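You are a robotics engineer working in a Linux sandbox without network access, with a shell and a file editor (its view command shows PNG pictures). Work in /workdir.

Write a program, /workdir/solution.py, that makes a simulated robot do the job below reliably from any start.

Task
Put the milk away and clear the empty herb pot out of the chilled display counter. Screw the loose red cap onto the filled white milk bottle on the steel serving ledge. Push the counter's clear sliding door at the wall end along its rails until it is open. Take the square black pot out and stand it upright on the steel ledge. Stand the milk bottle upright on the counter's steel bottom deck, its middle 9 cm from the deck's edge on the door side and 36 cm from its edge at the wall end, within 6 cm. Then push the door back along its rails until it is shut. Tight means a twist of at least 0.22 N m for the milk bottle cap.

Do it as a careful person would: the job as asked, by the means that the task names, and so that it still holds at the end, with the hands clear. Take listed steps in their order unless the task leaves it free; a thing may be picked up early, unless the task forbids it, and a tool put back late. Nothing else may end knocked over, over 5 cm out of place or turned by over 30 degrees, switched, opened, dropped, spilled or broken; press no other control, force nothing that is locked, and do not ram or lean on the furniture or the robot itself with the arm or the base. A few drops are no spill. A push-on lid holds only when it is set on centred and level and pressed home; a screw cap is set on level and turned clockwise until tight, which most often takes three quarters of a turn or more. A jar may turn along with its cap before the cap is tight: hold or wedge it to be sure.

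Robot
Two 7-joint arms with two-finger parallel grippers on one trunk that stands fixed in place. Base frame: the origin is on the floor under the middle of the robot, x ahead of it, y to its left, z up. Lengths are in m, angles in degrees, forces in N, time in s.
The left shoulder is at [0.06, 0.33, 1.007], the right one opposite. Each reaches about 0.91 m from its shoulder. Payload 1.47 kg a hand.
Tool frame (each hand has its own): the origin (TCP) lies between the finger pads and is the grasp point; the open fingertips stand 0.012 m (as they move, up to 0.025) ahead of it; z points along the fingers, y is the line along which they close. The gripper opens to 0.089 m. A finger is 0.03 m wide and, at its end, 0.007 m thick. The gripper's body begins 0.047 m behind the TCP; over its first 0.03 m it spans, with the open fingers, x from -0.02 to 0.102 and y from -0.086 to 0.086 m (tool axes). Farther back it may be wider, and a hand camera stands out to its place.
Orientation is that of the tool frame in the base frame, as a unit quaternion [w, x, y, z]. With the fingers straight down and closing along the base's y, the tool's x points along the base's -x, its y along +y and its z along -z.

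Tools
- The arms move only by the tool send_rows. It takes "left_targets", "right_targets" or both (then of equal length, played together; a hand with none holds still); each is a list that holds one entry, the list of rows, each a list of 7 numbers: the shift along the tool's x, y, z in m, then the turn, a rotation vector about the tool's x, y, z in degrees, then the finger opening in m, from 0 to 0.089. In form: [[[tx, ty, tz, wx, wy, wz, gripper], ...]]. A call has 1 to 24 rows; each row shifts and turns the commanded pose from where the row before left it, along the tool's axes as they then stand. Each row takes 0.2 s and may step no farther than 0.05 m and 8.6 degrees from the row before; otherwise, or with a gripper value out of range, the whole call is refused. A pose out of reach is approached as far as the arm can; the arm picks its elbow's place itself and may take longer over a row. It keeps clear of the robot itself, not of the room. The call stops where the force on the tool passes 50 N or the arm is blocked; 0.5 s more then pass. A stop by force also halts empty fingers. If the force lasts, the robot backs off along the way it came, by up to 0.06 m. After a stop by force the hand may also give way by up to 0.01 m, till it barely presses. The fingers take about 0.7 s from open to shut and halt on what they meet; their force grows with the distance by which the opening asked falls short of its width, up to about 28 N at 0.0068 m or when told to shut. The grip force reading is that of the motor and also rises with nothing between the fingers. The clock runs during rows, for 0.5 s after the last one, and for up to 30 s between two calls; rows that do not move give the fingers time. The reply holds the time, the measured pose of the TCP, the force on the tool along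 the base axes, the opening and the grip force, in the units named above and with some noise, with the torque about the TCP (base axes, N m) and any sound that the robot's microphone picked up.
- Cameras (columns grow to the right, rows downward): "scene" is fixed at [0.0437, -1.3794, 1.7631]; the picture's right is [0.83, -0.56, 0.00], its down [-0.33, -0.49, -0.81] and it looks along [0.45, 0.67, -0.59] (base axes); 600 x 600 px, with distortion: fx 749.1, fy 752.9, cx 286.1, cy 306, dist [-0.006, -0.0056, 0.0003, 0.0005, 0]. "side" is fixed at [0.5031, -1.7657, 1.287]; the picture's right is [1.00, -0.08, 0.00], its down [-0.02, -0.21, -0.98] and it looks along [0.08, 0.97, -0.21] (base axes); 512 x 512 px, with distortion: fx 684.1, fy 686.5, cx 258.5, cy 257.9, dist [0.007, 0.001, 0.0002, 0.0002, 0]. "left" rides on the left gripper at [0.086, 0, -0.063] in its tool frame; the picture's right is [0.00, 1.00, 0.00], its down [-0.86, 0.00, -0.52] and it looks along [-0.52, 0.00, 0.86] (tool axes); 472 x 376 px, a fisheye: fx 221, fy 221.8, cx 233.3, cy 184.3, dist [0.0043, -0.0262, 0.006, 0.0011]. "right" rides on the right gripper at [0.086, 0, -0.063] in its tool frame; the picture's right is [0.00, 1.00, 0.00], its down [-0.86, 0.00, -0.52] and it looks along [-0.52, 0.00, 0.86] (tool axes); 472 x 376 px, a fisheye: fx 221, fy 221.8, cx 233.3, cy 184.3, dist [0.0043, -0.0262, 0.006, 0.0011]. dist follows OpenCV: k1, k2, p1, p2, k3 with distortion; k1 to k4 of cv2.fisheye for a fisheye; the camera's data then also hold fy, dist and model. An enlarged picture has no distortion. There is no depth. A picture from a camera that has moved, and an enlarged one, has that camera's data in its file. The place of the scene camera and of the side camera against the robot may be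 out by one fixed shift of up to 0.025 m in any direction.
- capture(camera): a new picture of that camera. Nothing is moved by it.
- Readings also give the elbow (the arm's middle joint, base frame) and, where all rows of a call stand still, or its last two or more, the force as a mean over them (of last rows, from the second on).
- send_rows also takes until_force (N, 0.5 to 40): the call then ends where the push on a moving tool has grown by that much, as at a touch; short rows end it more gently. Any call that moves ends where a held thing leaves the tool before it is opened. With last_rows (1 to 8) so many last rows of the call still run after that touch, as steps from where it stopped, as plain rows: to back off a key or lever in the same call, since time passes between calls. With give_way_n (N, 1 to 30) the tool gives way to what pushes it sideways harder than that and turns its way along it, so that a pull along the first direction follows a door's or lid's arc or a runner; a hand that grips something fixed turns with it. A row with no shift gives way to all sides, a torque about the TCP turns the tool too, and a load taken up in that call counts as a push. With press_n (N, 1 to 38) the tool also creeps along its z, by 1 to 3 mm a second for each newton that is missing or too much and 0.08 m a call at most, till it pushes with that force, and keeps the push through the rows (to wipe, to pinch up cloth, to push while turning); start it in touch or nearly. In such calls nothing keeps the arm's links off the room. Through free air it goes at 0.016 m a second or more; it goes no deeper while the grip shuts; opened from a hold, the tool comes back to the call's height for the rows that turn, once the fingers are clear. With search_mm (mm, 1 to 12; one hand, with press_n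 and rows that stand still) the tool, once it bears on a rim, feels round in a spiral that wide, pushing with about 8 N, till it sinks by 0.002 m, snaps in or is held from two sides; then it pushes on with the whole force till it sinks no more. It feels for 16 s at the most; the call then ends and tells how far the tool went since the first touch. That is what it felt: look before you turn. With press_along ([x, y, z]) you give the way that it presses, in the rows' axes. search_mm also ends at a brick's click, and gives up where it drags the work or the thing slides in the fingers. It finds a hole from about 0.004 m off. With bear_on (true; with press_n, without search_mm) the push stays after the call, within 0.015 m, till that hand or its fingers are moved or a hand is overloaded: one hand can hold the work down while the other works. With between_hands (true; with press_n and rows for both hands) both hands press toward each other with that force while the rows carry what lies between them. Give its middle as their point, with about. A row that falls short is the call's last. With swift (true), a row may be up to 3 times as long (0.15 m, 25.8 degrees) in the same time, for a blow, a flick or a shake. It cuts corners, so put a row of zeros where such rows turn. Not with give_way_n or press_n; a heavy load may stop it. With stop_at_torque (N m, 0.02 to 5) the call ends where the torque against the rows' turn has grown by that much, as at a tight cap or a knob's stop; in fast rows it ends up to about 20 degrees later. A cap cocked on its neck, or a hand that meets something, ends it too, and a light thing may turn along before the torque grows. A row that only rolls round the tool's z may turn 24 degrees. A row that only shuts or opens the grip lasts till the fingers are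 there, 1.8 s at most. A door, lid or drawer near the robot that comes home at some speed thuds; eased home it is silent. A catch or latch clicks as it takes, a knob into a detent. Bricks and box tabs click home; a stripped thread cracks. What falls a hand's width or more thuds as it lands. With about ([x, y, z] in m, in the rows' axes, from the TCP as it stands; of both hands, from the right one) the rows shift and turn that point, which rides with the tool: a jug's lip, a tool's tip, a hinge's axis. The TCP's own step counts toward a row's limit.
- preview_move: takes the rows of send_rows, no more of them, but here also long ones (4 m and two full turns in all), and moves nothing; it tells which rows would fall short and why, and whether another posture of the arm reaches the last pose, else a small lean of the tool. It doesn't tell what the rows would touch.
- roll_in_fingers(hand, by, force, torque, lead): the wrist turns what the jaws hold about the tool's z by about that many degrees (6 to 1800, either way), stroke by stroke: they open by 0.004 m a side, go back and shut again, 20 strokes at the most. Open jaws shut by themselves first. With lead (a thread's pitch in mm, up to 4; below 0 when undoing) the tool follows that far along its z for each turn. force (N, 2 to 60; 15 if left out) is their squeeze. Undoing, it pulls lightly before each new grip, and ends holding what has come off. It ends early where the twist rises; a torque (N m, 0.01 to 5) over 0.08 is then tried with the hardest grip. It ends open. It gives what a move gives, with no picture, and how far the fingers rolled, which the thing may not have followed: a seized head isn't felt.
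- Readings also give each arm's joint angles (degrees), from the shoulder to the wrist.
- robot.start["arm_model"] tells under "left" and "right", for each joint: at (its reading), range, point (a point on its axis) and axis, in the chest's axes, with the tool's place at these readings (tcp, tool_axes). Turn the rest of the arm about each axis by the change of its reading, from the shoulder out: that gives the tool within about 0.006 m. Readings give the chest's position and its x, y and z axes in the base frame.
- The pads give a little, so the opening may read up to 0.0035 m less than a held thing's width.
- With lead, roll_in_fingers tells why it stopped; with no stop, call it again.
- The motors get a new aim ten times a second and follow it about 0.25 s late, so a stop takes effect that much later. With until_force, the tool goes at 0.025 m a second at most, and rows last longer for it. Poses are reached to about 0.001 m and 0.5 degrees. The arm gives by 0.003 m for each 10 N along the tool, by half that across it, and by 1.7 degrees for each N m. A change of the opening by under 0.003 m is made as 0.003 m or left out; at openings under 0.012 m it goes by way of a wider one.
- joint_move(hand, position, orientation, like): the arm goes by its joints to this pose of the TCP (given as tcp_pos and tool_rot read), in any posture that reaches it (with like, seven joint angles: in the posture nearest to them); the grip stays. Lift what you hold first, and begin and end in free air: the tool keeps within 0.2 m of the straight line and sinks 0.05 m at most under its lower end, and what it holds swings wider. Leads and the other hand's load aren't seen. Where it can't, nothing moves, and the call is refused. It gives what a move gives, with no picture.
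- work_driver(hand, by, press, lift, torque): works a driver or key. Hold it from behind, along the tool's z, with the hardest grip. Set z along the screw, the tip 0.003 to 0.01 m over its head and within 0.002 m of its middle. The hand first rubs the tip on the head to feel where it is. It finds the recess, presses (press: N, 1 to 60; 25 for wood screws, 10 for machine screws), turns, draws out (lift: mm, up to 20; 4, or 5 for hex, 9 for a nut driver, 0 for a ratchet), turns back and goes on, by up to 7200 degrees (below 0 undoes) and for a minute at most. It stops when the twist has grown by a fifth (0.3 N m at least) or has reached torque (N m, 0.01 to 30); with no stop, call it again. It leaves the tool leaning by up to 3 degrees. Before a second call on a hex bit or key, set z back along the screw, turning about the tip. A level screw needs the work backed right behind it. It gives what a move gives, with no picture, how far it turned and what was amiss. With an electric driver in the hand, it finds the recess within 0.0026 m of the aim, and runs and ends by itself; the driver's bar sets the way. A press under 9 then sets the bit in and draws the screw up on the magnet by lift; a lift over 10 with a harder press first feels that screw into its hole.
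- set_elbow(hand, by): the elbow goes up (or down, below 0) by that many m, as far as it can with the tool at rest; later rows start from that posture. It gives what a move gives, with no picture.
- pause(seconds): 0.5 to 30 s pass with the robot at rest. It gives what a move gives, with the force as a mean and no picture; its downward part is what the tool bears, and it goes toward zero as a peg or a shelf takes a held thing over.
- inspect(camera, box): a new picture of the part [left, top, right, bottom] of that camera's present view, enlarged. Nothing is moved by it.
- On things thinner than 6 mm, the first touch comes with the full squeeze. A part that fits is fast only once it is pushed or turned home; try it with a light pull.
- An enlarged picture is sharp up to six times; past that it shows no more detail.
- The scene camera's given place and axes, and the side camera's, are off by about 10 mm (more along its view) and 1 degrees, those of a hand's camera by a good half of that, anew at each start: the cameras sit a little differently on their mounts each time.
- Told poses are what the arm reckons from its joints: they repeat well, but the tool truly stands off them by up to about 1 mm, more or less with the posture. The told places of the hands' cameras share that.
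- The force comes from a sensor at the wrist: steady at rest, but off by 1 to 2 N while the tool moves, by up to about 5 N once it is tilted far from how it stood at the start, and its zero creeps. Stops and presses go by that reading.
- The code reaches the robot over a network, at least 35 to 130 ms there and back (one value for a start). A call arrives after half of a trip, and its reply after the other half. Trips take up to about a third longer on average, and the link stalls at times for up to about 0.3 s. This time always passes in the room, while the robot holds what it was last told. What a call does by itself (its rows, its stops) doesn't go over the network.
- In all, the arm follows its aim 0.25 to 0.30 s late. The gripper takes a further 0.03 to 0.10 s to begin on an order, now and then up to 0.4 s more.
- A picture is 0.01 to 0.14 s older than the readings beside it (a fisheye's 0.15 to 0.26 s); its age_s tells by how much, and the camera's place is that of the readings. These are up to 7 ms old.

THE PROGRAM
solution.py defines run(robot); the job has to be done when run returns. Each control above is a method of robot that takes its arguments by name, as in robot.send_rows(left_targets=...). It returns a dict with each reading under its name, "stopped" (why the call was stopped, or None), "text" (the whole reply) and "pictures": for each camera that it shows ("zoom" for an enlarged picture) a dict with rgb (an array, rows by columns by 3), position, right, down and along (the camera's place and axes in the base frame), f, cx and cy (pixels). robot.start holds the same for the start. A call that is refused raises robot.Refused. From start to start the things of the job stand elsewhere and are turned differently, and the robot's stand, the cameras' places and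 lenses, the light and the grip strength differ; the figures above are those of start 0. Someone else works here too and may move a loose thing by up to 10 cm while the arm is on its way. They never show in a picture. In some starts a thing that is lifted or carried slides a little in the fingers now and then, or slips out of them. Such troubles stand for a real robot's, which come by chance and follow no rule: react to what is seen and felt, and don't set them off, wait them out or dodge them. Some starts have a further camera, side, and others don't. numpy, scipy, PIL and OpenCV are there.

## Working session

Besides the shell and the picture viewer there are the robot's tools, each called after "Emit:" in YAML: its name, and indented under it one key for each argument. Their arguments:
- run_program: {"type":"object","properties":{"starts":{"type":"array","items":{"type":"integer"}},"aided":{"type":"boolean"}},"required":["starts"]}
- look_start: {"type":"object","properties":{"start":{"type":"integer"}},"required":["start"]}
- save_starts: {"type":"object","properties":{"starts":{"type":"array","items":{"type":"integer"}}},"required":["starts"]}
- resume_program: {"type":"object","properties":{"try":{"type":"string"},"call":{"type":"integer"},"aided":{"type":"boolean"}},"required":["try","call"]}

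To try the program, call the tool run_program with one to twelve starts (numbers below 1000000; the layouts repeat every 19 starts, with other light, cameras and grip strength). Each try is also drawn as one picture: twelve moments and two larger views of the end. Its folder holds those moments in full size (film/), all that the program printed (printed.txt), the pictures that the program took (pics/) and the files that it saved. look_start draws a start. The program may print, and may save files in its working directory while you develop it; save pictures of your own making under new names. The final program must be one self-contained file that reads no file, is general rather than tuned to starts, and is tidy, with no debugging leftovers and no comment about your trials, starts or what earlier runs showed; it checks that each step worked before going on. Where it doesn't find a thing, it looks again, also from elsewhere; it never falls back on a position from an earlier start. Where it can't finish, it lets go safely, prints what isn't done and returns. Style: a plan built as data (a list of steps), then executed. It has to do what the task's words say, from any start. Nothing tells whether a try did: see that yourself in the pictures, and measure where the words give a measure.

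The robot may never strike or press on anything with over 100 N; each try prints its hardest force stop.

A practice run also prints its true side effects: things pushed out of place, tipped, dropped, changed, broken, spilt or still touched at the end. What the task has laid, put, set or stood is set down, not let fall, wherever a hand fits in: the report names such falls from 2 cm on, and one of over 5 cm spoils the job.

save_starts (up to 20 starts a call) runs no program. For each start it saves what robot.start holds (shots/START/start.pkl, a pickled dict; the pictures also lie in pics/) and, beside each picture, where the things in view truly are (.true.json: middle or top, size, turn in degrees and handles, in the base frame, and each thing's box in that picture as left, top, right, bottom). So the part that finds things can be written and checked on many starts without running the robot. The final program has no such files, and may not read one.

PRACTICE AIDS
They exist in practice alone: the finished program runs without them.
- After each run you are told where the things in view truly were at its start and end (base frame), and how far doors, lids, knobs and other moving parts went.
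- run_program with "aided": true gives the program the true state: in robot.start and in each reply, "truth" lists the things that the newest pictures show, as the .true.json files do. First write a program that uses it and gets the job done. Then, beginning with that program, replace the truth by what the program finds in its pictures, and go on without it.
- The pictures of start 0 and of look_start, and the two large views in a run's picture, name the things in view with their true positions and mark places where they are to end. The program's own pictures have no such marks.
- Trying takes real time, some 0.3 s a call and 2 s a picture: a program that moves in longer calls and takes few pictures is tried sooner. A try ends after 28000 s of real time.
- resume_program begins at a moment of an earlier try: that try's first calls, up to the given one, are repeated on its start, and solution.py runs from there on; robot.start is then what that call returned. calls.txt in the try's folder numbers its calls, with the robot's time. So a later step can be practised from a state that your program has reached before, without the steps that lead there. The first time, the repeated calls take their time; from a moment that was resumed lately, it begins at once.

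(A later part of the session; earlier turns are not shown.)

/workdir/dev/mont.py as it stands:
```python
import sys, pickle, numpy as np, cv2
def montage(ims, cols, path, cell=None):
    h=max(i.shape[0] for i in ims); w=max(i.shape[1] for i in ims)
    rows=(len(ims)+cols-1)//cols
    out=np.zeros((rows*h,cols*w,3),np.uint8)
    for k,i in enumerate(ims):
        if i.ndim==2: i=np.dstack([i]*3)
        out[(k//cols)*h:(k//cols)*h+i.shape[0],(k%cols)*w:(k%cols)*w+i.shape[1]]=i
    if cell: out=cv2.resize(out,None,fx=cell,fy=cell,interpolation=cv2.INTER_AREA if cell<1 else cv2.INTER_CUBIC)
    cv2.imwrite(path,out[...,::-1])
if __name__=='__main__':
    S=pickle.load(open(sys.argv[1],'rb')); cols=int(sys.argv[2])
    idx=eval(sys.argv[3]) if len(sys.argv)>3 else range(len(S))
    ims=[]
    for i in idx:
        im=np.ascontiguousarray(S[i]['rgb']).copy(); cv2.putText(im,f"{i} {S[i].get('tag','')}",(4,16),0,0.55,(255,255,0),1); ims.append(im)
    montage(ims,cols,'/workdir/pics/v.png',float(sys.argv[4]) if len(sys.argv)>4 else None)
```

Emit:
run_program:
  starts: [0]
  aided: true

```text
start 0: the program ran to its end; ended at 366 s after 204 calls; force stops 0; side effects: none; picture: runs/008_start0/film.png
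truly, at the start (base frame, m): milk bottle middle [0.558, -0.043, 0.825], turned -79.0 degrees; wall end sliding door middle [0.774, 0.001, 0.964], slid to 0.0 (shut 0.0, open 0.54); square herb pot middle [0.849, 0.043, 0.755], turned -123.0 degrees; steel serving ledge top [0.555, -0.312, 0.71], turned 0.0 degrees; display counter deck top [0.93, -0.312, 0.68], turned 0.0 degrees; milk bottle cap middle [0.55, -0.25, 0.718], turned 0.0 degrees
truly, at the end (base frame, m): milk bottle middle [0.808, -0.087, 0.795], turned -82.0 degrees; wall end sliding door middle [0.774, 0.001, 0.964], slid to -0.0 (shut 0.0, open 0.54); square herb pot middle [0.555, -0.401, 0.785], turned 172.0 degrees; steel serving ledge top [0.555, -0.312, 0.71], turned 0.0 degrees; display counter deck top [0.93, -0.312, 0.68], turned 0.0 degrees
truly, parts that move: wall end sliding door slides from 0 (shut) to 540 (open) mm: 0 at the start, 0 to 539.5 on the way, -0 at the end; aisle end sliding door slides from 0 (shut) to 540 (open) mm: 0 at the start, 0 to 0 on the way, 0 at the end; swing stopper turns from 0 (shut) to 125 (open) degrees: 116.4 at the start, 116.4 to 116.4 on the way, 116.4 at the end; swing stopper turns from 0 (shut) to 125 (open) degrees: 115.4 at the start, 115.4 to 115.4 on the way, 115.4 at the end; swing stopper turns from 0 (shut) to 125 (open) degrees: 120.4 at the start, 120.4 to 120.4 on the way, 120.4 at the end
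0.04, -0.03] w0.0889 q[64, 14, -45, 122, -50, -10, 46] off-like 1 
     332.0 r joint n0  p[0.6568, -0.2799, 0.9935] F[0.7, 0.0, -0.2] T[0.02, 0.04, -0.01] w0.0889 q[53, 14, -58, 136, -33, -29, 37] off-like 3 
     333.7 r send_ n3  p[0.657, -0.2798, 0.9934] F[0.3, 0.3, -0.1] T[-0.01, 0.0, -0.04] w0.0335 q[53, 14, -58, 136, -33, -29, 37] 
     334.9 r send_ n2  p[0.6576, -0.2801, 0.9938] F[0.3, -0.4, 0.2] T[0.03, 0.03, 0.04] w0.0335 q[54, 14, -59, 136, -31, -29, 37] 
     338.6 r send_ n15 {'until_force': 7} p[0.7228, -0.2736, 0.9565] F[0.4, 0.2, 0.1] T[-0.01, 0.04, -0.03] w0.0335 q[37, 30, -45, 120, -36, -32, 48] 
     340.2 r send_ n3  p[0.7229, -0.2726, 0.9566] F[0.7, 2.6, 0.3] T[0.06, 0.02, -0.01] w0.0097 q[37, 30, -45, 120, -36, -32, 48] 
     341.7 r send_ n3  p[0.7224, -0.2734, 0.9568] F[0.5, 0.3, 0.1] T[-0.03, 0.04, -0.05] w0.0223 q[37, 29, -45, 120, -36, -31, 48] 
     345.9 r send_ n18  p[0.7238, -0.0072, 0.9565] F[2.0, -2.6, -0.4] T[0.04, 0.04, 0.01] w0.0227 q[43, 38, -29, 103, -35, -27, 56] 
     350.0 r send_ n17  p[0.7235, 0.2383, 0.9548] F[3.2, -2.1, -0.5] T[0.03, 0.07, 0.02] w0.0227 q[52, 64, -24, 55, -18, 4, 55] 
     353.4 r send_ n19 {'until_force': 9} p[0.7251, 0.2711, 0.9553] F[2.7, -2.7, 0.2] T[0.03, 0.06, 0.01] w0.0227 q[49, 75, -21, 31, -15, 17, 52] heard: thud | stopped in row 14 (right hand): the force on the tool changed by as much as was asked; the commanded pose now lies on the row's line, as far along as the tool got
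   # door short -2.2 True
     354.5 r send_ n2  p[0.7244, 0.2669, 0.955] F[0.9, 0.3, 0.0] T[-0.01, 0.06, 0.02] w0.0223 q[50, 72, -22, 38, -16, 14, 53] 
     355.9 r send_ n3  p[0.7247, 0.2666, 0.9549] F[0.9, 0.6, -0.1] T[-0.03, 0.05, -0.01] w0.0346 q[50, 72, -22, 38, -16, 14, 53] 
     357.6 r send_ n5  p[0.6655, 0.2352, 0.9893] F[0.6, 0.3, -0.2] T[-0.01, 0.01, -0.02] w0.0346 q[65, 51, -34, 75, -20, 0, 62] 
Done: push the door shut
     359.7 r joint n0  p[0.6834, 0.0493, 1.129] F[0.7, 0.0, 0.3] T[0.0, 0.09, 0.01] w0.0346 q[61, 23, -32, 87, -25, 28, 8] off-like 2 
     361.8 r joint n0  p[0.608, -0.1446, 1.1858] F[0.7, 0.3, -0.2] T[-0.03, 0.06, -0.03] w0.0346 q[53, -4, -28, 98, -24, 55, -48] off-like 6 
     363.7 r joint n0  p[0.4704, -0.3007, 1.1772] F[0.6, 0.2, 0.1] T[-0.02, 0.08, -0.01] w0.0346 q[57, -31, -33, 110, -28, 82, -101] off-like 0 
     365.6 r joint n0  p[0.31, -0.4099, 1.1269] F[0.1, 1.0, 0.3] T[-0.15, 0.04, 0.01] w0.0346 q[54, -59, -34, 122, -30, 109, -155] off-like 0 
Done: take the hands clear
```

```bash
cd /workdir; sed -n '/# seat/,$p' runs/008_start0/printed.txt | grep -v " joint n0" | sed 's/stopped in row \([0-9]*\) ([a-z ]*): the force on the tool changed.*/STOP\1/; s/stopped in row \([0-9]*\) ([a-z ]*): the torque grew.*/TSTOP\1/' | cut -c1-210 | head -130
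```

```text
   # seat [9.000e-01 2.000e-01 2.216e+02]
     103.1 r send_ n24 {'press_n': 5, 'stop_at_torque': 0.14} p[0.5581, -0.0442, 0.9558] F[-2.8, -0.2, 4.3] T[-0.05, 0.07, 0.04] w0.0418 q[60, 25, -38, 91, 16, 69, -25] 
     108.6 r send_ n24 {'press_n': 5, 'stop_at_torque': 0.14} p[0.5578, -0.0429, 0.9547] F[-1.8, 1.0, 4.7] T[-0.2, 0.11, 0.04] w0.0418 q[70, 29, -50, 91, 24, 71, 67] 
     112.5 r send_ n24 {'press_n': 5, 'stop_at_torque': 0.14} p[0.5583, -0.0427, 0.9541] F[-0.2, 0.8, 0.9] T[-0.1, 0.11, -0.2] w0.0418 q[74, 34, -59, 90, 30, 74, 123] TSTOP16
     113.6 r send_ n2 {'press_n': 5} p[0.5588, -0.0425, 0.9541] F[-0.9, 0.1, 5.4] T[-0.06, 0.13, 0.18] w0.0418 q[74, 34, -59, 90, 31, 74, 125] 
     114.7 r send_ n2 {'press_n': 5} p[0.5589, -0.0424, 0.954] F[-1.5, -0.4, 5.7] T[-0.09, 0.08, 0.25] w0.0418 q[75, 34, -60, 90, 31, 74, 127] 
     115.7 r send_ n2 {'press_n': 5} p[0.559, -0.0424, 0.954] F[-1.6, -0.5, 5.2] T[-0.14, 0.06, 0.31] w0.0418 q[76, 34, -60, 90, 31, 74, 130] 
     116.8 r send_ n2 {'press_n': 5} p[0.5593, -0.0427, 0.9541] F[-1.6, -0.9, 4.4] T[-0.27, -0.21, 0.32] w0.0418 q[76, 35, -61, 90, 31, 74, 133] 
     117.9 r send_ n2 {'press_n': 5} p[0.5594, -0.0428, 0.9541] F[-1.1, -1.3, 4.8] T[-0.39, -0.33, 0.39] w0.0418 q[77, 35, -62, 91, 31, 73, 136] 
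     119.0 r send_ n2 {'press_n': 5} p[0.5595, -0.043, 0.9541] F[-1.8, -1.2, 4.8] T[-0.37, -0.35, 0.4] w0.0418 q[77, 35, -62, 90, 32, 74, 139] 
     120.2 r send_ n2 {'press_n': 5} p[0.5595, -0.0431, 0.9541] F[-1.7, -1.0, 4.5] T[-0.39, -0.37, 0.38] w0.0418 q[77, 36, -62, 90, 32, 74, 142] 
     121.3 r send_ n2 {'press_n': 5} p[0.5585, -0.0429, 0.9538] F[-0.4, -0.1, 4.4] T[-0.26, -0.15, 0.7] w0.0418 q[77, 36, -63, 90, 32, 74, 144] 
   # turned 274.37047030055817 twist 0.71 proud 1.6
     123.2 r send_ n3  p[0.5584, -0.043, 0.9539] F[0.4, 0.1, 0.1] T[-0.02, 0.05, 0.0] w0.0655 q[77, 36, -63, 90, 32, 74, 144] 
     124.7 r send_ n4  p[0.5586, -0.0441, 1.0069] F[0.3, 0.3, -0.1] T[-0.04, 0.04, 0.0] w0.0655 q[75, 34, -64, 83, 30, 82, 147] 
     126.1 l send_ n3  p[0.5578, -0.0447, 0.7944] F[-0.4, 0.1, 0.2] T[0.05, 0.01, 0.02] w0.0889 q[44, 48, -27, 113, 124, 84, -150] 
     127.8 l send_ n5  p[0.5449, 0.0276, 0.8087] F[-0.4, 0.0, 0.2] T[0.06, 0.02, 0.01] w0.0889 q[40, 42, -31, 121, 117, 89, -153] 
     129.7 l send_ n6  p[0.5286, 0.115, 0.8732] F[-0.3, 0.2, 0.0] T[0.02, 0.01, -0.01] w0.0889 q[37, 31, -41, 129, 104, 94, -150] 
   # sight right bottle 0.98 [ 0.0696 -0.3662  0.71  ] 0 err [ 1.5 -0.8]
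Done: screw the cap onto the milk bottle
   # door right 0.54 clearance 0.009 cost 3.02
     142.2 r send_ n3  p[0.6648, 0.233, 0.9906] F[0.4, 0.1, 0.2] T[-0.01, 0.05, 0.0] w0.0335 q[60, 49, -29, 74, -40, 2, 76] 
     143.3 r send_ n2  p[0.6645, 0.2333, 0.9904] F[0.8, 0.2, 0.0] T[-0.02, 0.06, 0.0] w0.0335 q[60, 49, -28, 74, -40, 2, 76] 
     146.9 r send_ n15 {'until_force': 7} p[0.7235, 0.2637, 0.9567] F[0.5, 0.3, 0.3] T[-0.02, 0.07, -0.01] w0.0335 q[47, 69, -14, 40, -32, 13, 61] 
     148.6 r send_ n3  p[0.7237, 0.2629, 0.9561] F[1.4, -2.0, 0.0] T[0.49, 0.21, -0.32] w0.0101 q[47, 69, -14, 40, -32, 13, 62] 
     150.1 r send_ n3  p[0.7237, 0.2638, 0.9561] F[0.6, 0.3, -0.1] T[-0.01, 0.03, -0.01] w0.0216 q[47, 70, -13, 40, -32, 13, 60] 
     154.3 r send_ n18  p[0.7203, -0.0044, 0.9564] F[-1.4, 3.2, 1.0] T[0.02, 0.08, -0.03] w0.0220 q[50, 41, -40, 101, -42, -30, 70] 
     158.4 r send_ n17  p[0.7218, -0.251, 0.9574] F[-1.2, 2.6, 0.7] T[0.03, 0.09, -0.03] w0.0220 q[48, 36, -58, 118, -43, -34, 62] 
     162.0 r send_ n18 {'until_force': 9} p[0.7223, -0.2789, 0.9573] F[1.0, 2.7, -0.3] T[0.04, 0.05, -0.02] w0.0220 q[43, 35, -56, 118, -45, -36, 62] STOP14
   # door short 0.3 True
     163.1 r send_ n2  p[0.7227, -0.2744, 0.9564] F[0.8, 0.2, -0.1] T[0.0, 0.03, -0.03] w0.0216 q[44, 35, -57, 118, -44, -35, 61] 
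     164.5 r send_ n3  p[0.7227, -0.2748, 0.9564] F[0.7, 0.1, 0.4] T[-0.01, 0.09, -0.02] w0.0335 q[44, 35, -57, 118, -44, -35, 61] 
     166.2 r send_ n5  p[0.657, -0.2788, 0.9942] F[0.5, 0.1, 0.1] T[-0.01, 0.07, -0.03] w0.0335 q[63, 22, -73, 133, -43, -33, 52] 
Done: push the door open
     171.5 r send_ n3  p[0.6305, 0.052, 0.9598] F[0.6, 0.6, -0.2] T[-0.05, 0.04, -0.09] w0.0889 q[86, 37, -57, 106, -18, 13, 62] 
     172.6 r send_ n2  p[0.6318, 0.0521, 0.9596] F[0.5, -0.2, 0.0] T[0.01, 0.05, 0.01] w0.0889 q[85, 36, -56, 106, -18, 13, 62] 
   # spot pot []
   # spot pot [1.04 0.28]
   # sight right pot 0.43 [ 0.3622 -0.2838  0.68  ] 58 err [ 2.2 -4.9]
   # sight right pot 0.19 [ 0.4933 -0.3002  0.68  ] 0 err [133.3 -21.6]
     177.9 r send_ n2  p[0.6485, 0.0924, 0.9599] F[0.6, 0.1, 0.0] T[0.0, 0.07, 0.01] w0.0889 q[68, 34, -33, 103, 31, 0, -8] 
   # spot pot []
   # spot pot [1.07 0.83 0.37 0.27]
   # sight right pot 0.46 [ 0.3636 -0.2799  0.68  ] 56 err [ 3.6 -1. ]
   # sight right pot 0.28 [ 0.4227 -0.3059  0.68  ] 0 err [ 62.7 -27.2]
   # sight right pot 0.22 [ 0.4938 -0.2815  0.68  ] -3 err [133.8  -2.9]
     185.6 r send_ n2  p[0.659, -0.0029, 0.9699] F[0.3, 0.6, 0.5] T[-0.07, 0.08, -0.07] w0.0889 q[54, 33, -23, 83, -19, 52, -110] 
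   # spot pot []
   # spot pot [1.17 0.59 0.34 0.3 ]
   # sight right pot 0.6 [ 0.3594 -0.2808  0.68  ] 58 err [-0.5 -2. ]
   # make room 6.176051076104082 5.17009164356088
   # pick bottle right heading -30 dip 10 clearance 0.073 cost 0.24 [[78.0, 30.0, -5.0, 112.0, -72.0, 88.0, 143.0], [65.0, 41.0, -13.0, 111.0, -86.0, 71.0, 150.0]]
     202.3 r send_ n2  p[0.4177, 0.0374, 0.9083] F[0.4, 0.3, 0.6] T[0.05, 0.09, -0.1] w0.0889 q[78, 30, -5, 112, -72, 88, 143] 
   # sight right bottle 0.88 [ 0.0612 -0.3615  0.7126] 0 err [-6.9  3.9]
     207.4 r send_ n21 {'until_force': 4.5} p[0.4859, -0.0021, 0.8437] F[0.2, 0.4, 0.9] T[0.07, 0.12, -0.1] w0.0889 q[71, 38, -9, 112, -79, 79, 149] 
   # sight right bottle 0.74 [ 0.0614 -0.3618  0.7099] 0 err [-6.7  3.6]
     211.4 r send_ n16 {'until_force': 4.5} p[0.5496, -0.0385, 0.8311] F[0.6, 0.6, 0.4] T[0.03, 0.07, -0.14] w0.0889 q[65, 40, -13, 111, -85, 72, 150] 
     213.1 r send_ n3  p[0.5495, -0.0384, 0.831] F[0.4, 0.1, 0.8] T[0.02, 0.13, -0.06] w0.0760 q[65, 40, -13, 111, -85, 72, 150] 
   # carry bottle to [ 0.065 -0.1    0.71 ] clearance 0.03 cost 0.95 [76.0, 31.0, -6.0, 100.0, -95.0, 64.0, 130.0]
     214.6 r send_ n2  p[0.5496, -0.0393, 0.837] F[0.0, -0.3, -6.0] T[0.07, 0.11, -0.03] w0.0760 q[65, 39, -13, 112, -85, 72, 149] 
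     219.3 r send_ n20  p[0.5535, 0.2231, 0.8379] F[0.9, 0.2, -6.6] T[0.0, 0.09, -0.06] w0.0760 q[68, 54, -8, 83, -102, 57, 140] 
     221.4 r send_ n7 {'until_force': 4.0} p[0.5544, 0.2233, 0.831] F[1.1, 0.4, -3.7] T[-0.02, 0.07, -0.03] w0.0760 q[68, 55, -8, 82, -103, 58, 140] STOP7
     222.9 r send_ n3  p[0.5536, 0.2235, 0.8305] F[0.5, 0.0, 0.4] T[0.01, 0.07, -0.03] w0.0889 q[68, 56, -8, 82, -102, 58, 140] 
     224.5 r send_ n5  p[0.4789, 0.2184, 0.8449] F[0.7, 0.1, 0.4] T[0.01, 0.07, -0.03] w0.0889 q[74, 47, -6, 94, -100, 64, 142] 
     226.8 r send_ n8  p[0.4604, 0.2175, 0.9773] F[0.8, 0.1, 0.2] T[0.01, 0.05, -0.03] w0.0889 q[74, 31, -5, 100, -96, 64, 130] 
   # sight right bottle 0.74 [ 0.0727 -0.0987  0.71  ] 33 err [-0.9 -0.3]
   # pick pot right heading 13 dip 4 clearance 0.018 cost 2.43 [[27.0, 41.0, 8.0, 107.0, -156.0, 57.0, 163.0], [24.0, 81.0, 8.0, 42.0, -155.0, 33.0, 152.0]]
     234.9 r send_ n2  p[0.6927, 0.006, 0.8614] F[1.1, 0.5, 0.3] T[0.0, 0.05, -0.06] w0.0889 q[25, 40, 9, 107, -156, 57, 162] 
   # sight right pot 0.56 [ 0.3564 -0.2797  0.68  ] 56 err [-3.5 -0.9]
     240.2 r send_ n21 {'until_force': 4.5} p[0.7757, 0.0277, 0.8042] F[0.8, 0.2, -0.3] T[0.02, -0.03, -0.03] w0.0889 q[24, 61, 9, 79, -159, 50, 159] 
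   # sight right pot 0.55 [ 0.3555 -0.2792  0.68  ] 55 err [-4.5 -0.3]
     244.2 r send_ n15 {'until_force': 4.5} p[0.8448, 0.043, 0.8007] F[0.9, -0.3, 0.2] T[0.02, 0.03, 0.05] w0.0889 q[23, 80, 10, 44, -156, 34, 151] 
     245.7 r send_ n3  p[0.8446, 0.0426, 0.8009] F[0.4, 0.6, -0.1] T[0.03, -0.04, -0.11] w0.0806 q[23, 79, 10, 45, -157, 35, 151] 
   # carry pot to [ 0.065 -0.72   0.71 ] clearance 0.019 cost 2.2 [27.0, 18.0, 18.0, 142.0, -84.0, 94.0, 160.0]
     247.4 r send_ n2  p[0.8454, 0.0432, 0.8073] F[0.8, 0.1, -1.1] T[0.01, 0.05, -0.02] w0.0806 q[23, 79, 10, 45, -156, 35, 151] 
     251.4 r send_ n17  p[0.7129, -0.1387, 0.8082] F[0.3, -0.2, -1.0] T[0.04, 0.07, -0.01] w0.0806 q[22, 46, 6, 109, -140, 69, 161] 
     253.4 r send_ n6  p[0.7143, -0.1382, 0.8646] F[0.2, 0.3, -0.9] T[0.03, 0.08, -0.08] w0.0806 q[21, 38, 7, 112, -139, 65, 157] 
     256.4 r send_ n12  p[0.5737, -0.1371, 0.8659] F[0.3, 0.2, -0.9] T[0.05, 0.07, -0.08] w0.0806 q[30, 30, 15, 129, -112, 84, 157] 
     258.1 r send_ n4  p[0.5642, -0.138, 0.8374] F[0.8, 0.3, -0.7] T[0.07, 0.11, -0.12] w0.0806 q[31, 34, 14, 128, -111, 88, 159] 
     262.7 r send_ n20  p[0.5522, -0.3977, 0.8364] F[0.4, 0.4, -0.9] T[0.07, 0.06, -0.12] w0.0806 q[16, 29, 3, 136, -108, 83, 166] 
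     264.4 r send_ n6 {'until_force': 4.0} p[0.5529, -0.3977, 0.831] F[0.4, 0.3, 0.3] T[0.07, 0.03, -0.1] w0.0806 q[16, 30, 3, 136, -108, 83, 166] STOP6
     265.9 r send_ n3  p[0.5529, -0.3977, 0.831] F[0.1, 0.5, 0.8] T[0.11, 0.08, -0.09] w0.0889 q[16, 30, 3, 136, -108, 83, 166] 
     267.6 r send_ n5  p[0.5077, -0.3384, 0.8359] F[0.3, 0.2, 0.4] T[0.07, 0.04, -0.09] w0.0889 q[22, 28, 9, 139, -97, 89, 167] 
     269.5 r send_ n6  p[0.4594, -0.2747, 0.8915] F[0.3, 0.5, 0.5] T[0.08, 0.05, -0.12] w0.0889 q[29, 18, 17, 142, -84, 94, 160] 
   # sight right pot 0.48 [ 0.0648 -0.7209  0.71  ] 82 err [-2.   2.5]
   # spot pot [0.94 0.93 0.82 0.49]
   # spot pot []
   # sight right pot 0.51 [ 0.0638 -0.7188  0.71  ] -9 err [-2.9  4.6]
   # sight right pot 0.51 [ 0.0635 -0.7186  0.71  ] 83 err [-3.3  4.8]
   # sight right pot 0.52 [ 0.0637 -0.7187  0.71  ] 82 err [-3.1  4.7]
     282.0 r send_ n2  p[0.4343, -0.3972, 1.0355] F[0.5, 0.0, -0.5] T[0.0, 0.04, 0.0] w0.0889 q[61, -62, -49, 137, -51, 77, -149] 
   # sight right pot 0.6 [ 0.0704 -0.7252  0.71  ] 83 err [ 3.6 -1.9]
Done: stand the herb pot on the ledge
   # pick bottle right heading 10 dip 10 clearance 0.062 cost 0.43 [[70.0, 29.0, 5.0, 114.0, -106.0, 69.0, 143.0], [59.0, 53.0, -1.0, 87.0, -116.0, 56.0, 144.0]]
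     293.3 r send_ n2  p[0.4025, 0.1955, 0.9085] F[0.5, 0.2, 0.0] T[0.01, 0.01, -0.03] w0.0889 q[71, 29, 5, 114, -106, 69, 143] 
   # sight right bottle 0.83 [ 0.0657 -0.1001  0.7126] 33 err [-7.9 -1.7]
     298.4 r send_ n21 {'until_force': 4.5} p[0.481, 0.209, 0.8437] F[0.8, 0.2, 0.2] T[0.01, 0.05, -0.03] w0.0889 q[65, 43, 2, 101, -113, 64, 146] 
   # sight right bottle 0.77 [ 0.0651 -0.0985  0.7096] 33 err [-8.5 -0.1]
     302.4 r send_ n16 {'until_force': 4.5} p[0.5548, 0.224, 0.8293] F[0.7, -0.1, 0.3] T[0.02, 0.05, 0.0] w0.0889 q[60, 52, 0, 88, -116, 57, 144] 
     303.9 r send_ n3  p[0.5552, 0.2238, 0.83] F[2.2, -0.7, 0.1] T[-0.02, -0.03, -0.09] w0.0770 q[60, 52, 0, 88, -116, 57, 144] 
   # carry bottle to [ 0.31  -0.405  0.68 ] clearance 0.03 cost 1.05 [49.0, 44.0, -5.0, 94.0, -95.0, 68.0, 138.0]
     305.2 r send_ n2  p[0.555, 0.2244, 0.8351] F[0.7, 0.4, -6.8] T[0.01, 0.04, -0.05] w0.0770 q[60, 52, 0, 88, -116, 57, 144] 
     309.1 r send_ n16  p[0.5743, 0.0217, 0.8381] F[0.8, 0.6, -6.3] T[0.01, 0.12, -0.12] w0.0770 q[56, 36, -6, 116, -115, 62, 156] 
     310.4 r send_ n3  p[0.5751, 0.0217, 0.8641] F[0.6, 0.5, -6.4] T[0.01, 0.1, -0.11] w0.0770 q[56, 32, -6, 117, -114, 62, 153] 
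     313.6 r send_ n12  p[0.7197, 0.0226, 0.8641] F[0.6, 0.6, -6.4] T[0.03, 0.09, -0.12] w0.0770 q[46, 52, -6, 83, -103, 57, 137] 
     315.5 r send_ n6  p[0.7295, 0.0212, 0.8072] F[0.7, 0.4, -6.5] T[0.02, 0.08, -0.11] w0.0770 q[45, 61, -7, 77, -104, 58, 140] 
     318.3 r send_ n10  p[0.7991, -0.0834, 0.8072] F[0.3, 0.4, -6.2] T[0.05, 0.1, -0.11] w0.0770 q[36, 66, -9, 68, -100, 56, 136] 
     320.4 r send_ n7 {'until_force': 4.0} p[0.8004, -0.0839, 0.8] F[0.7, 0.0, -3.5] T[-0.02, -0.05, -0.06] w0.0770 q[36, 67, -8, 67, -100, 56, 136] STOP7
     321.9 r send_ n3  p[0.7995, -0.0832, 0.8001] F[0.7, 0.0, 0.5] T[0.04, 0.08, -0.08] w0.0889 q[36, 67, -8, 67, -100, 56, 136] 
     323.6 r send_ n5  p[0.7328, -0.0513, 0.8133] F[0.5, -0.1, 0.4] T[0.04, 0.06, -0.04] w0.0889 q[43, 57, -8, 82, -99, 61, 141] 
     325.6 r send_ n6  p[0.6625, -0.0146, 0.8766] F[0.4, 0.3, 0.3] T[0.03, 0.04, -0.1] w0.0889 q[50, 44, -6, 94, -95, 68, 139] 
   # sight right bottle 0.83 [ 0.3123 -0.4062  0.6821] -3 err [-6.8  2.8]
Done: stand the milk on the deck
   # door right 0.0 clearance 0.009 cost 2.96
     333.7 r send_ n3  p[0.657, -0.2798, 0.9934] F[0.3, 0.3, -0.1] T[-0.01, 0.0, -0.04] w0.0335 q[53, 14, -58, 136, -33, -29, 37] 
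     334.9 r send_ n2  p[0.6576, -0.2801, 0.9938] F[0.3, -0.4, 0.2] T[0.03, 0.03, 0.04] w0.0335 q[54, 14, -59, 136, -31, -29, 37] 
     338.6 r send_ n15 {'until_force': 7} p[0.7228, -0.2736, 0.9565] F[0.4, 0.2, 0.1] T[-0.01, 0.04, -0.03] w0.0335 q[37, 30, -45, 120, -36, -32, 48] 
     340.2 r send_ n3  p[0.7229, -0.2726, 0.9566] F[0.7, 2.6, 0.3] T[0.06, 0.02, -0.01] w0.0097 q[37, 30, -45, 120, -36, -32, 48] 
     341.7 r send_ n3  p[0.7224, -0.2734, 0.9568] F[0.5, 0.3, 0.1] T[-0.03, 0.04, -0.05] w0.0223 q[37, 29, -45, 120, -36, -31, 48] 
     345.9 r send_ n18  p[0.7238, -0.0072, 0.9565] F[2.0, -2.6, -0.4] T[0.04, 0.04, 0.01] w0.0227 q[43, 38, -29, 103, -35, -27, 56] 
     350.0 r send_ n17  p[0.7235, 0.2383, 0.9548] F[3.2, -2.1, -0.5] T[0.03, 0.07, 0.02] w0.0227 q[52, 64, -24, 55, -18, 4, 55] 
     353.4 r send_ n19 {'until_force': 9} p[0.7251, 0.2711, 0.9553] F[2.7, -2.7, 0.2] T[0.03, 0.06, 0.01] w0.0227 q[49, 75, -21, 31, -15, 17, 52] heard: thud | STOP14
   # door short -2.2 True
     354.5 r send_ n2  p[0.7244, 0.2669, 0.955] F[0.9, 0.3, 0.0] T[-0.01, 0.06, 0.02] w0.0223 q[50, 72, -22, 38, -16, 14, 53] 
     355.9 r send_ n3  p[0.7247, 0.2666, 0.9549] F[0.9, 0.6, -0.1] T[-0.03, 0.05, -0.01] w0.0346 q[50, 72, -22, 38, -16, 14, 53] 
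     357.6 r send_ n5  p[0.6655, 0.2352, 0.9893] F[0.6, 0.3, -0.2] T[-0.01, 0.01, -0.02] w0.0346 q[65, 51, -34, 75, -20, 0, 62] 
Done: push the door shut
Done: take the hands clear
```

View /workdir/runs/008_start0/film.png

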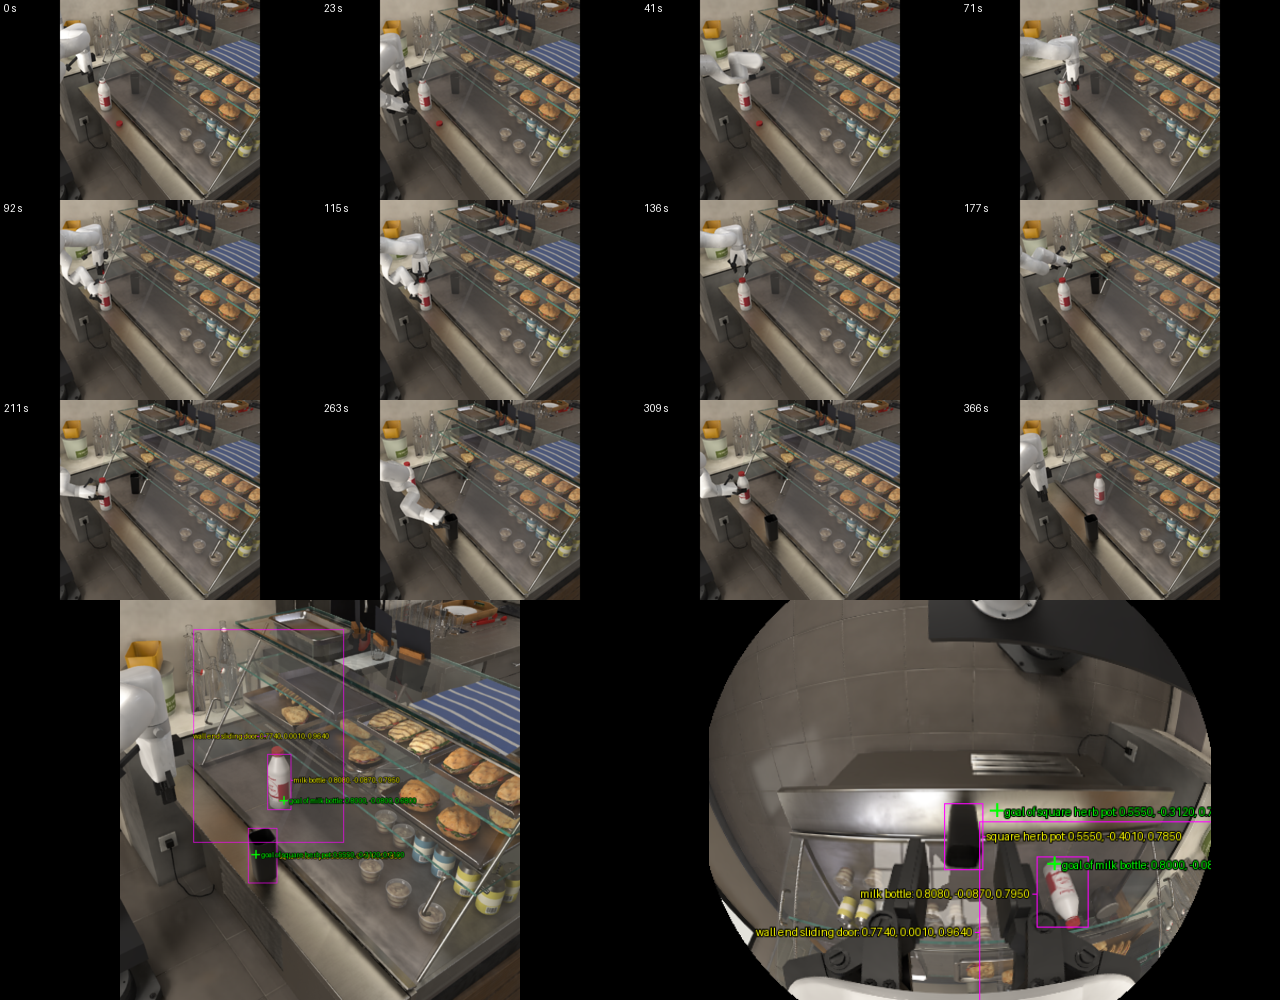

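```bash
cd /workdir; ls runs/008_start0/pics | wc -l; ls runs/008_start0/pics | tail -22; cat dev/common.py; f=$(ls runs/008_start0/pics/*zoom.json | tail -1); cat $f; ls runs/008_start0
```

```text
116
172_zoom.json
172_zoom.png
174_zoom.json
174_zoom.png
189_zoom.json
189_zoom.png
190_right.json
190_right.png
191_zoom.json
191_zoom.png
192_zoom.json
192_zoom.png
193_zoom.json
193_zoom.png
199_zoom.json
199_zoom.png
205_zoom.json
205_zoom.png
207_zoom.json
207_zoom.png
222_zoom.json
222_zoom.png
import glob, json, pickle, sys, time, os
sys.path.insert(0,'/workdir/dev')
from mont import montage
exec(''.join(open(f).read() for f in sorted(glob.glob('/workdir/dev/src/*.py'))))
STARTS=sorted(int(d) for d in os.listdir('/workdir/shots'))
def start(i): return pickle.load(open(f'/workdir/shots/{i}/start.pkl','rb'))
def true(i):
    T={}
    for j in (i%19+19,i%19,i):
      for f in glob.glob(f'/workdir/shots/{j}/pics/*.true.json'):
        for t in json.load(open(f))['things']: T[t['name']]=t
    L=T['steel serving ledge']; o=np.array(L['top'])-spin(L['yaw'])@[0.065,-0.635,0]
    F=Frame(o[0],o[1],L['yaw'])
    cap=np.array(T['milk bottle cap']['centre']) if 'milk bottle cap' in T else F.to_base([0.06,-0.573,0.718])
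    return dict(counter=F,bottle=np.array(T['milk bottle']['centre']),cap=cap,pot=np.array(T['square herb pot']['centre']),potyaw=T['square herb pot']['yaw'],hascap='milk bottle cap' in T)
{"position": [0.6197, 0.0064, 0.9716], "right": [-0.4472, -0.8944, 0.0003], "down": [-0.5839, 0.2916, -0.7577], "along": [0.6776, -0.339, -0.6526], "f": 952.1, "cx": 219.5, "cy": 628.9, "age_s": 0.23}calls.txt
film
film.png
pics
printed.txt
solution.py
```

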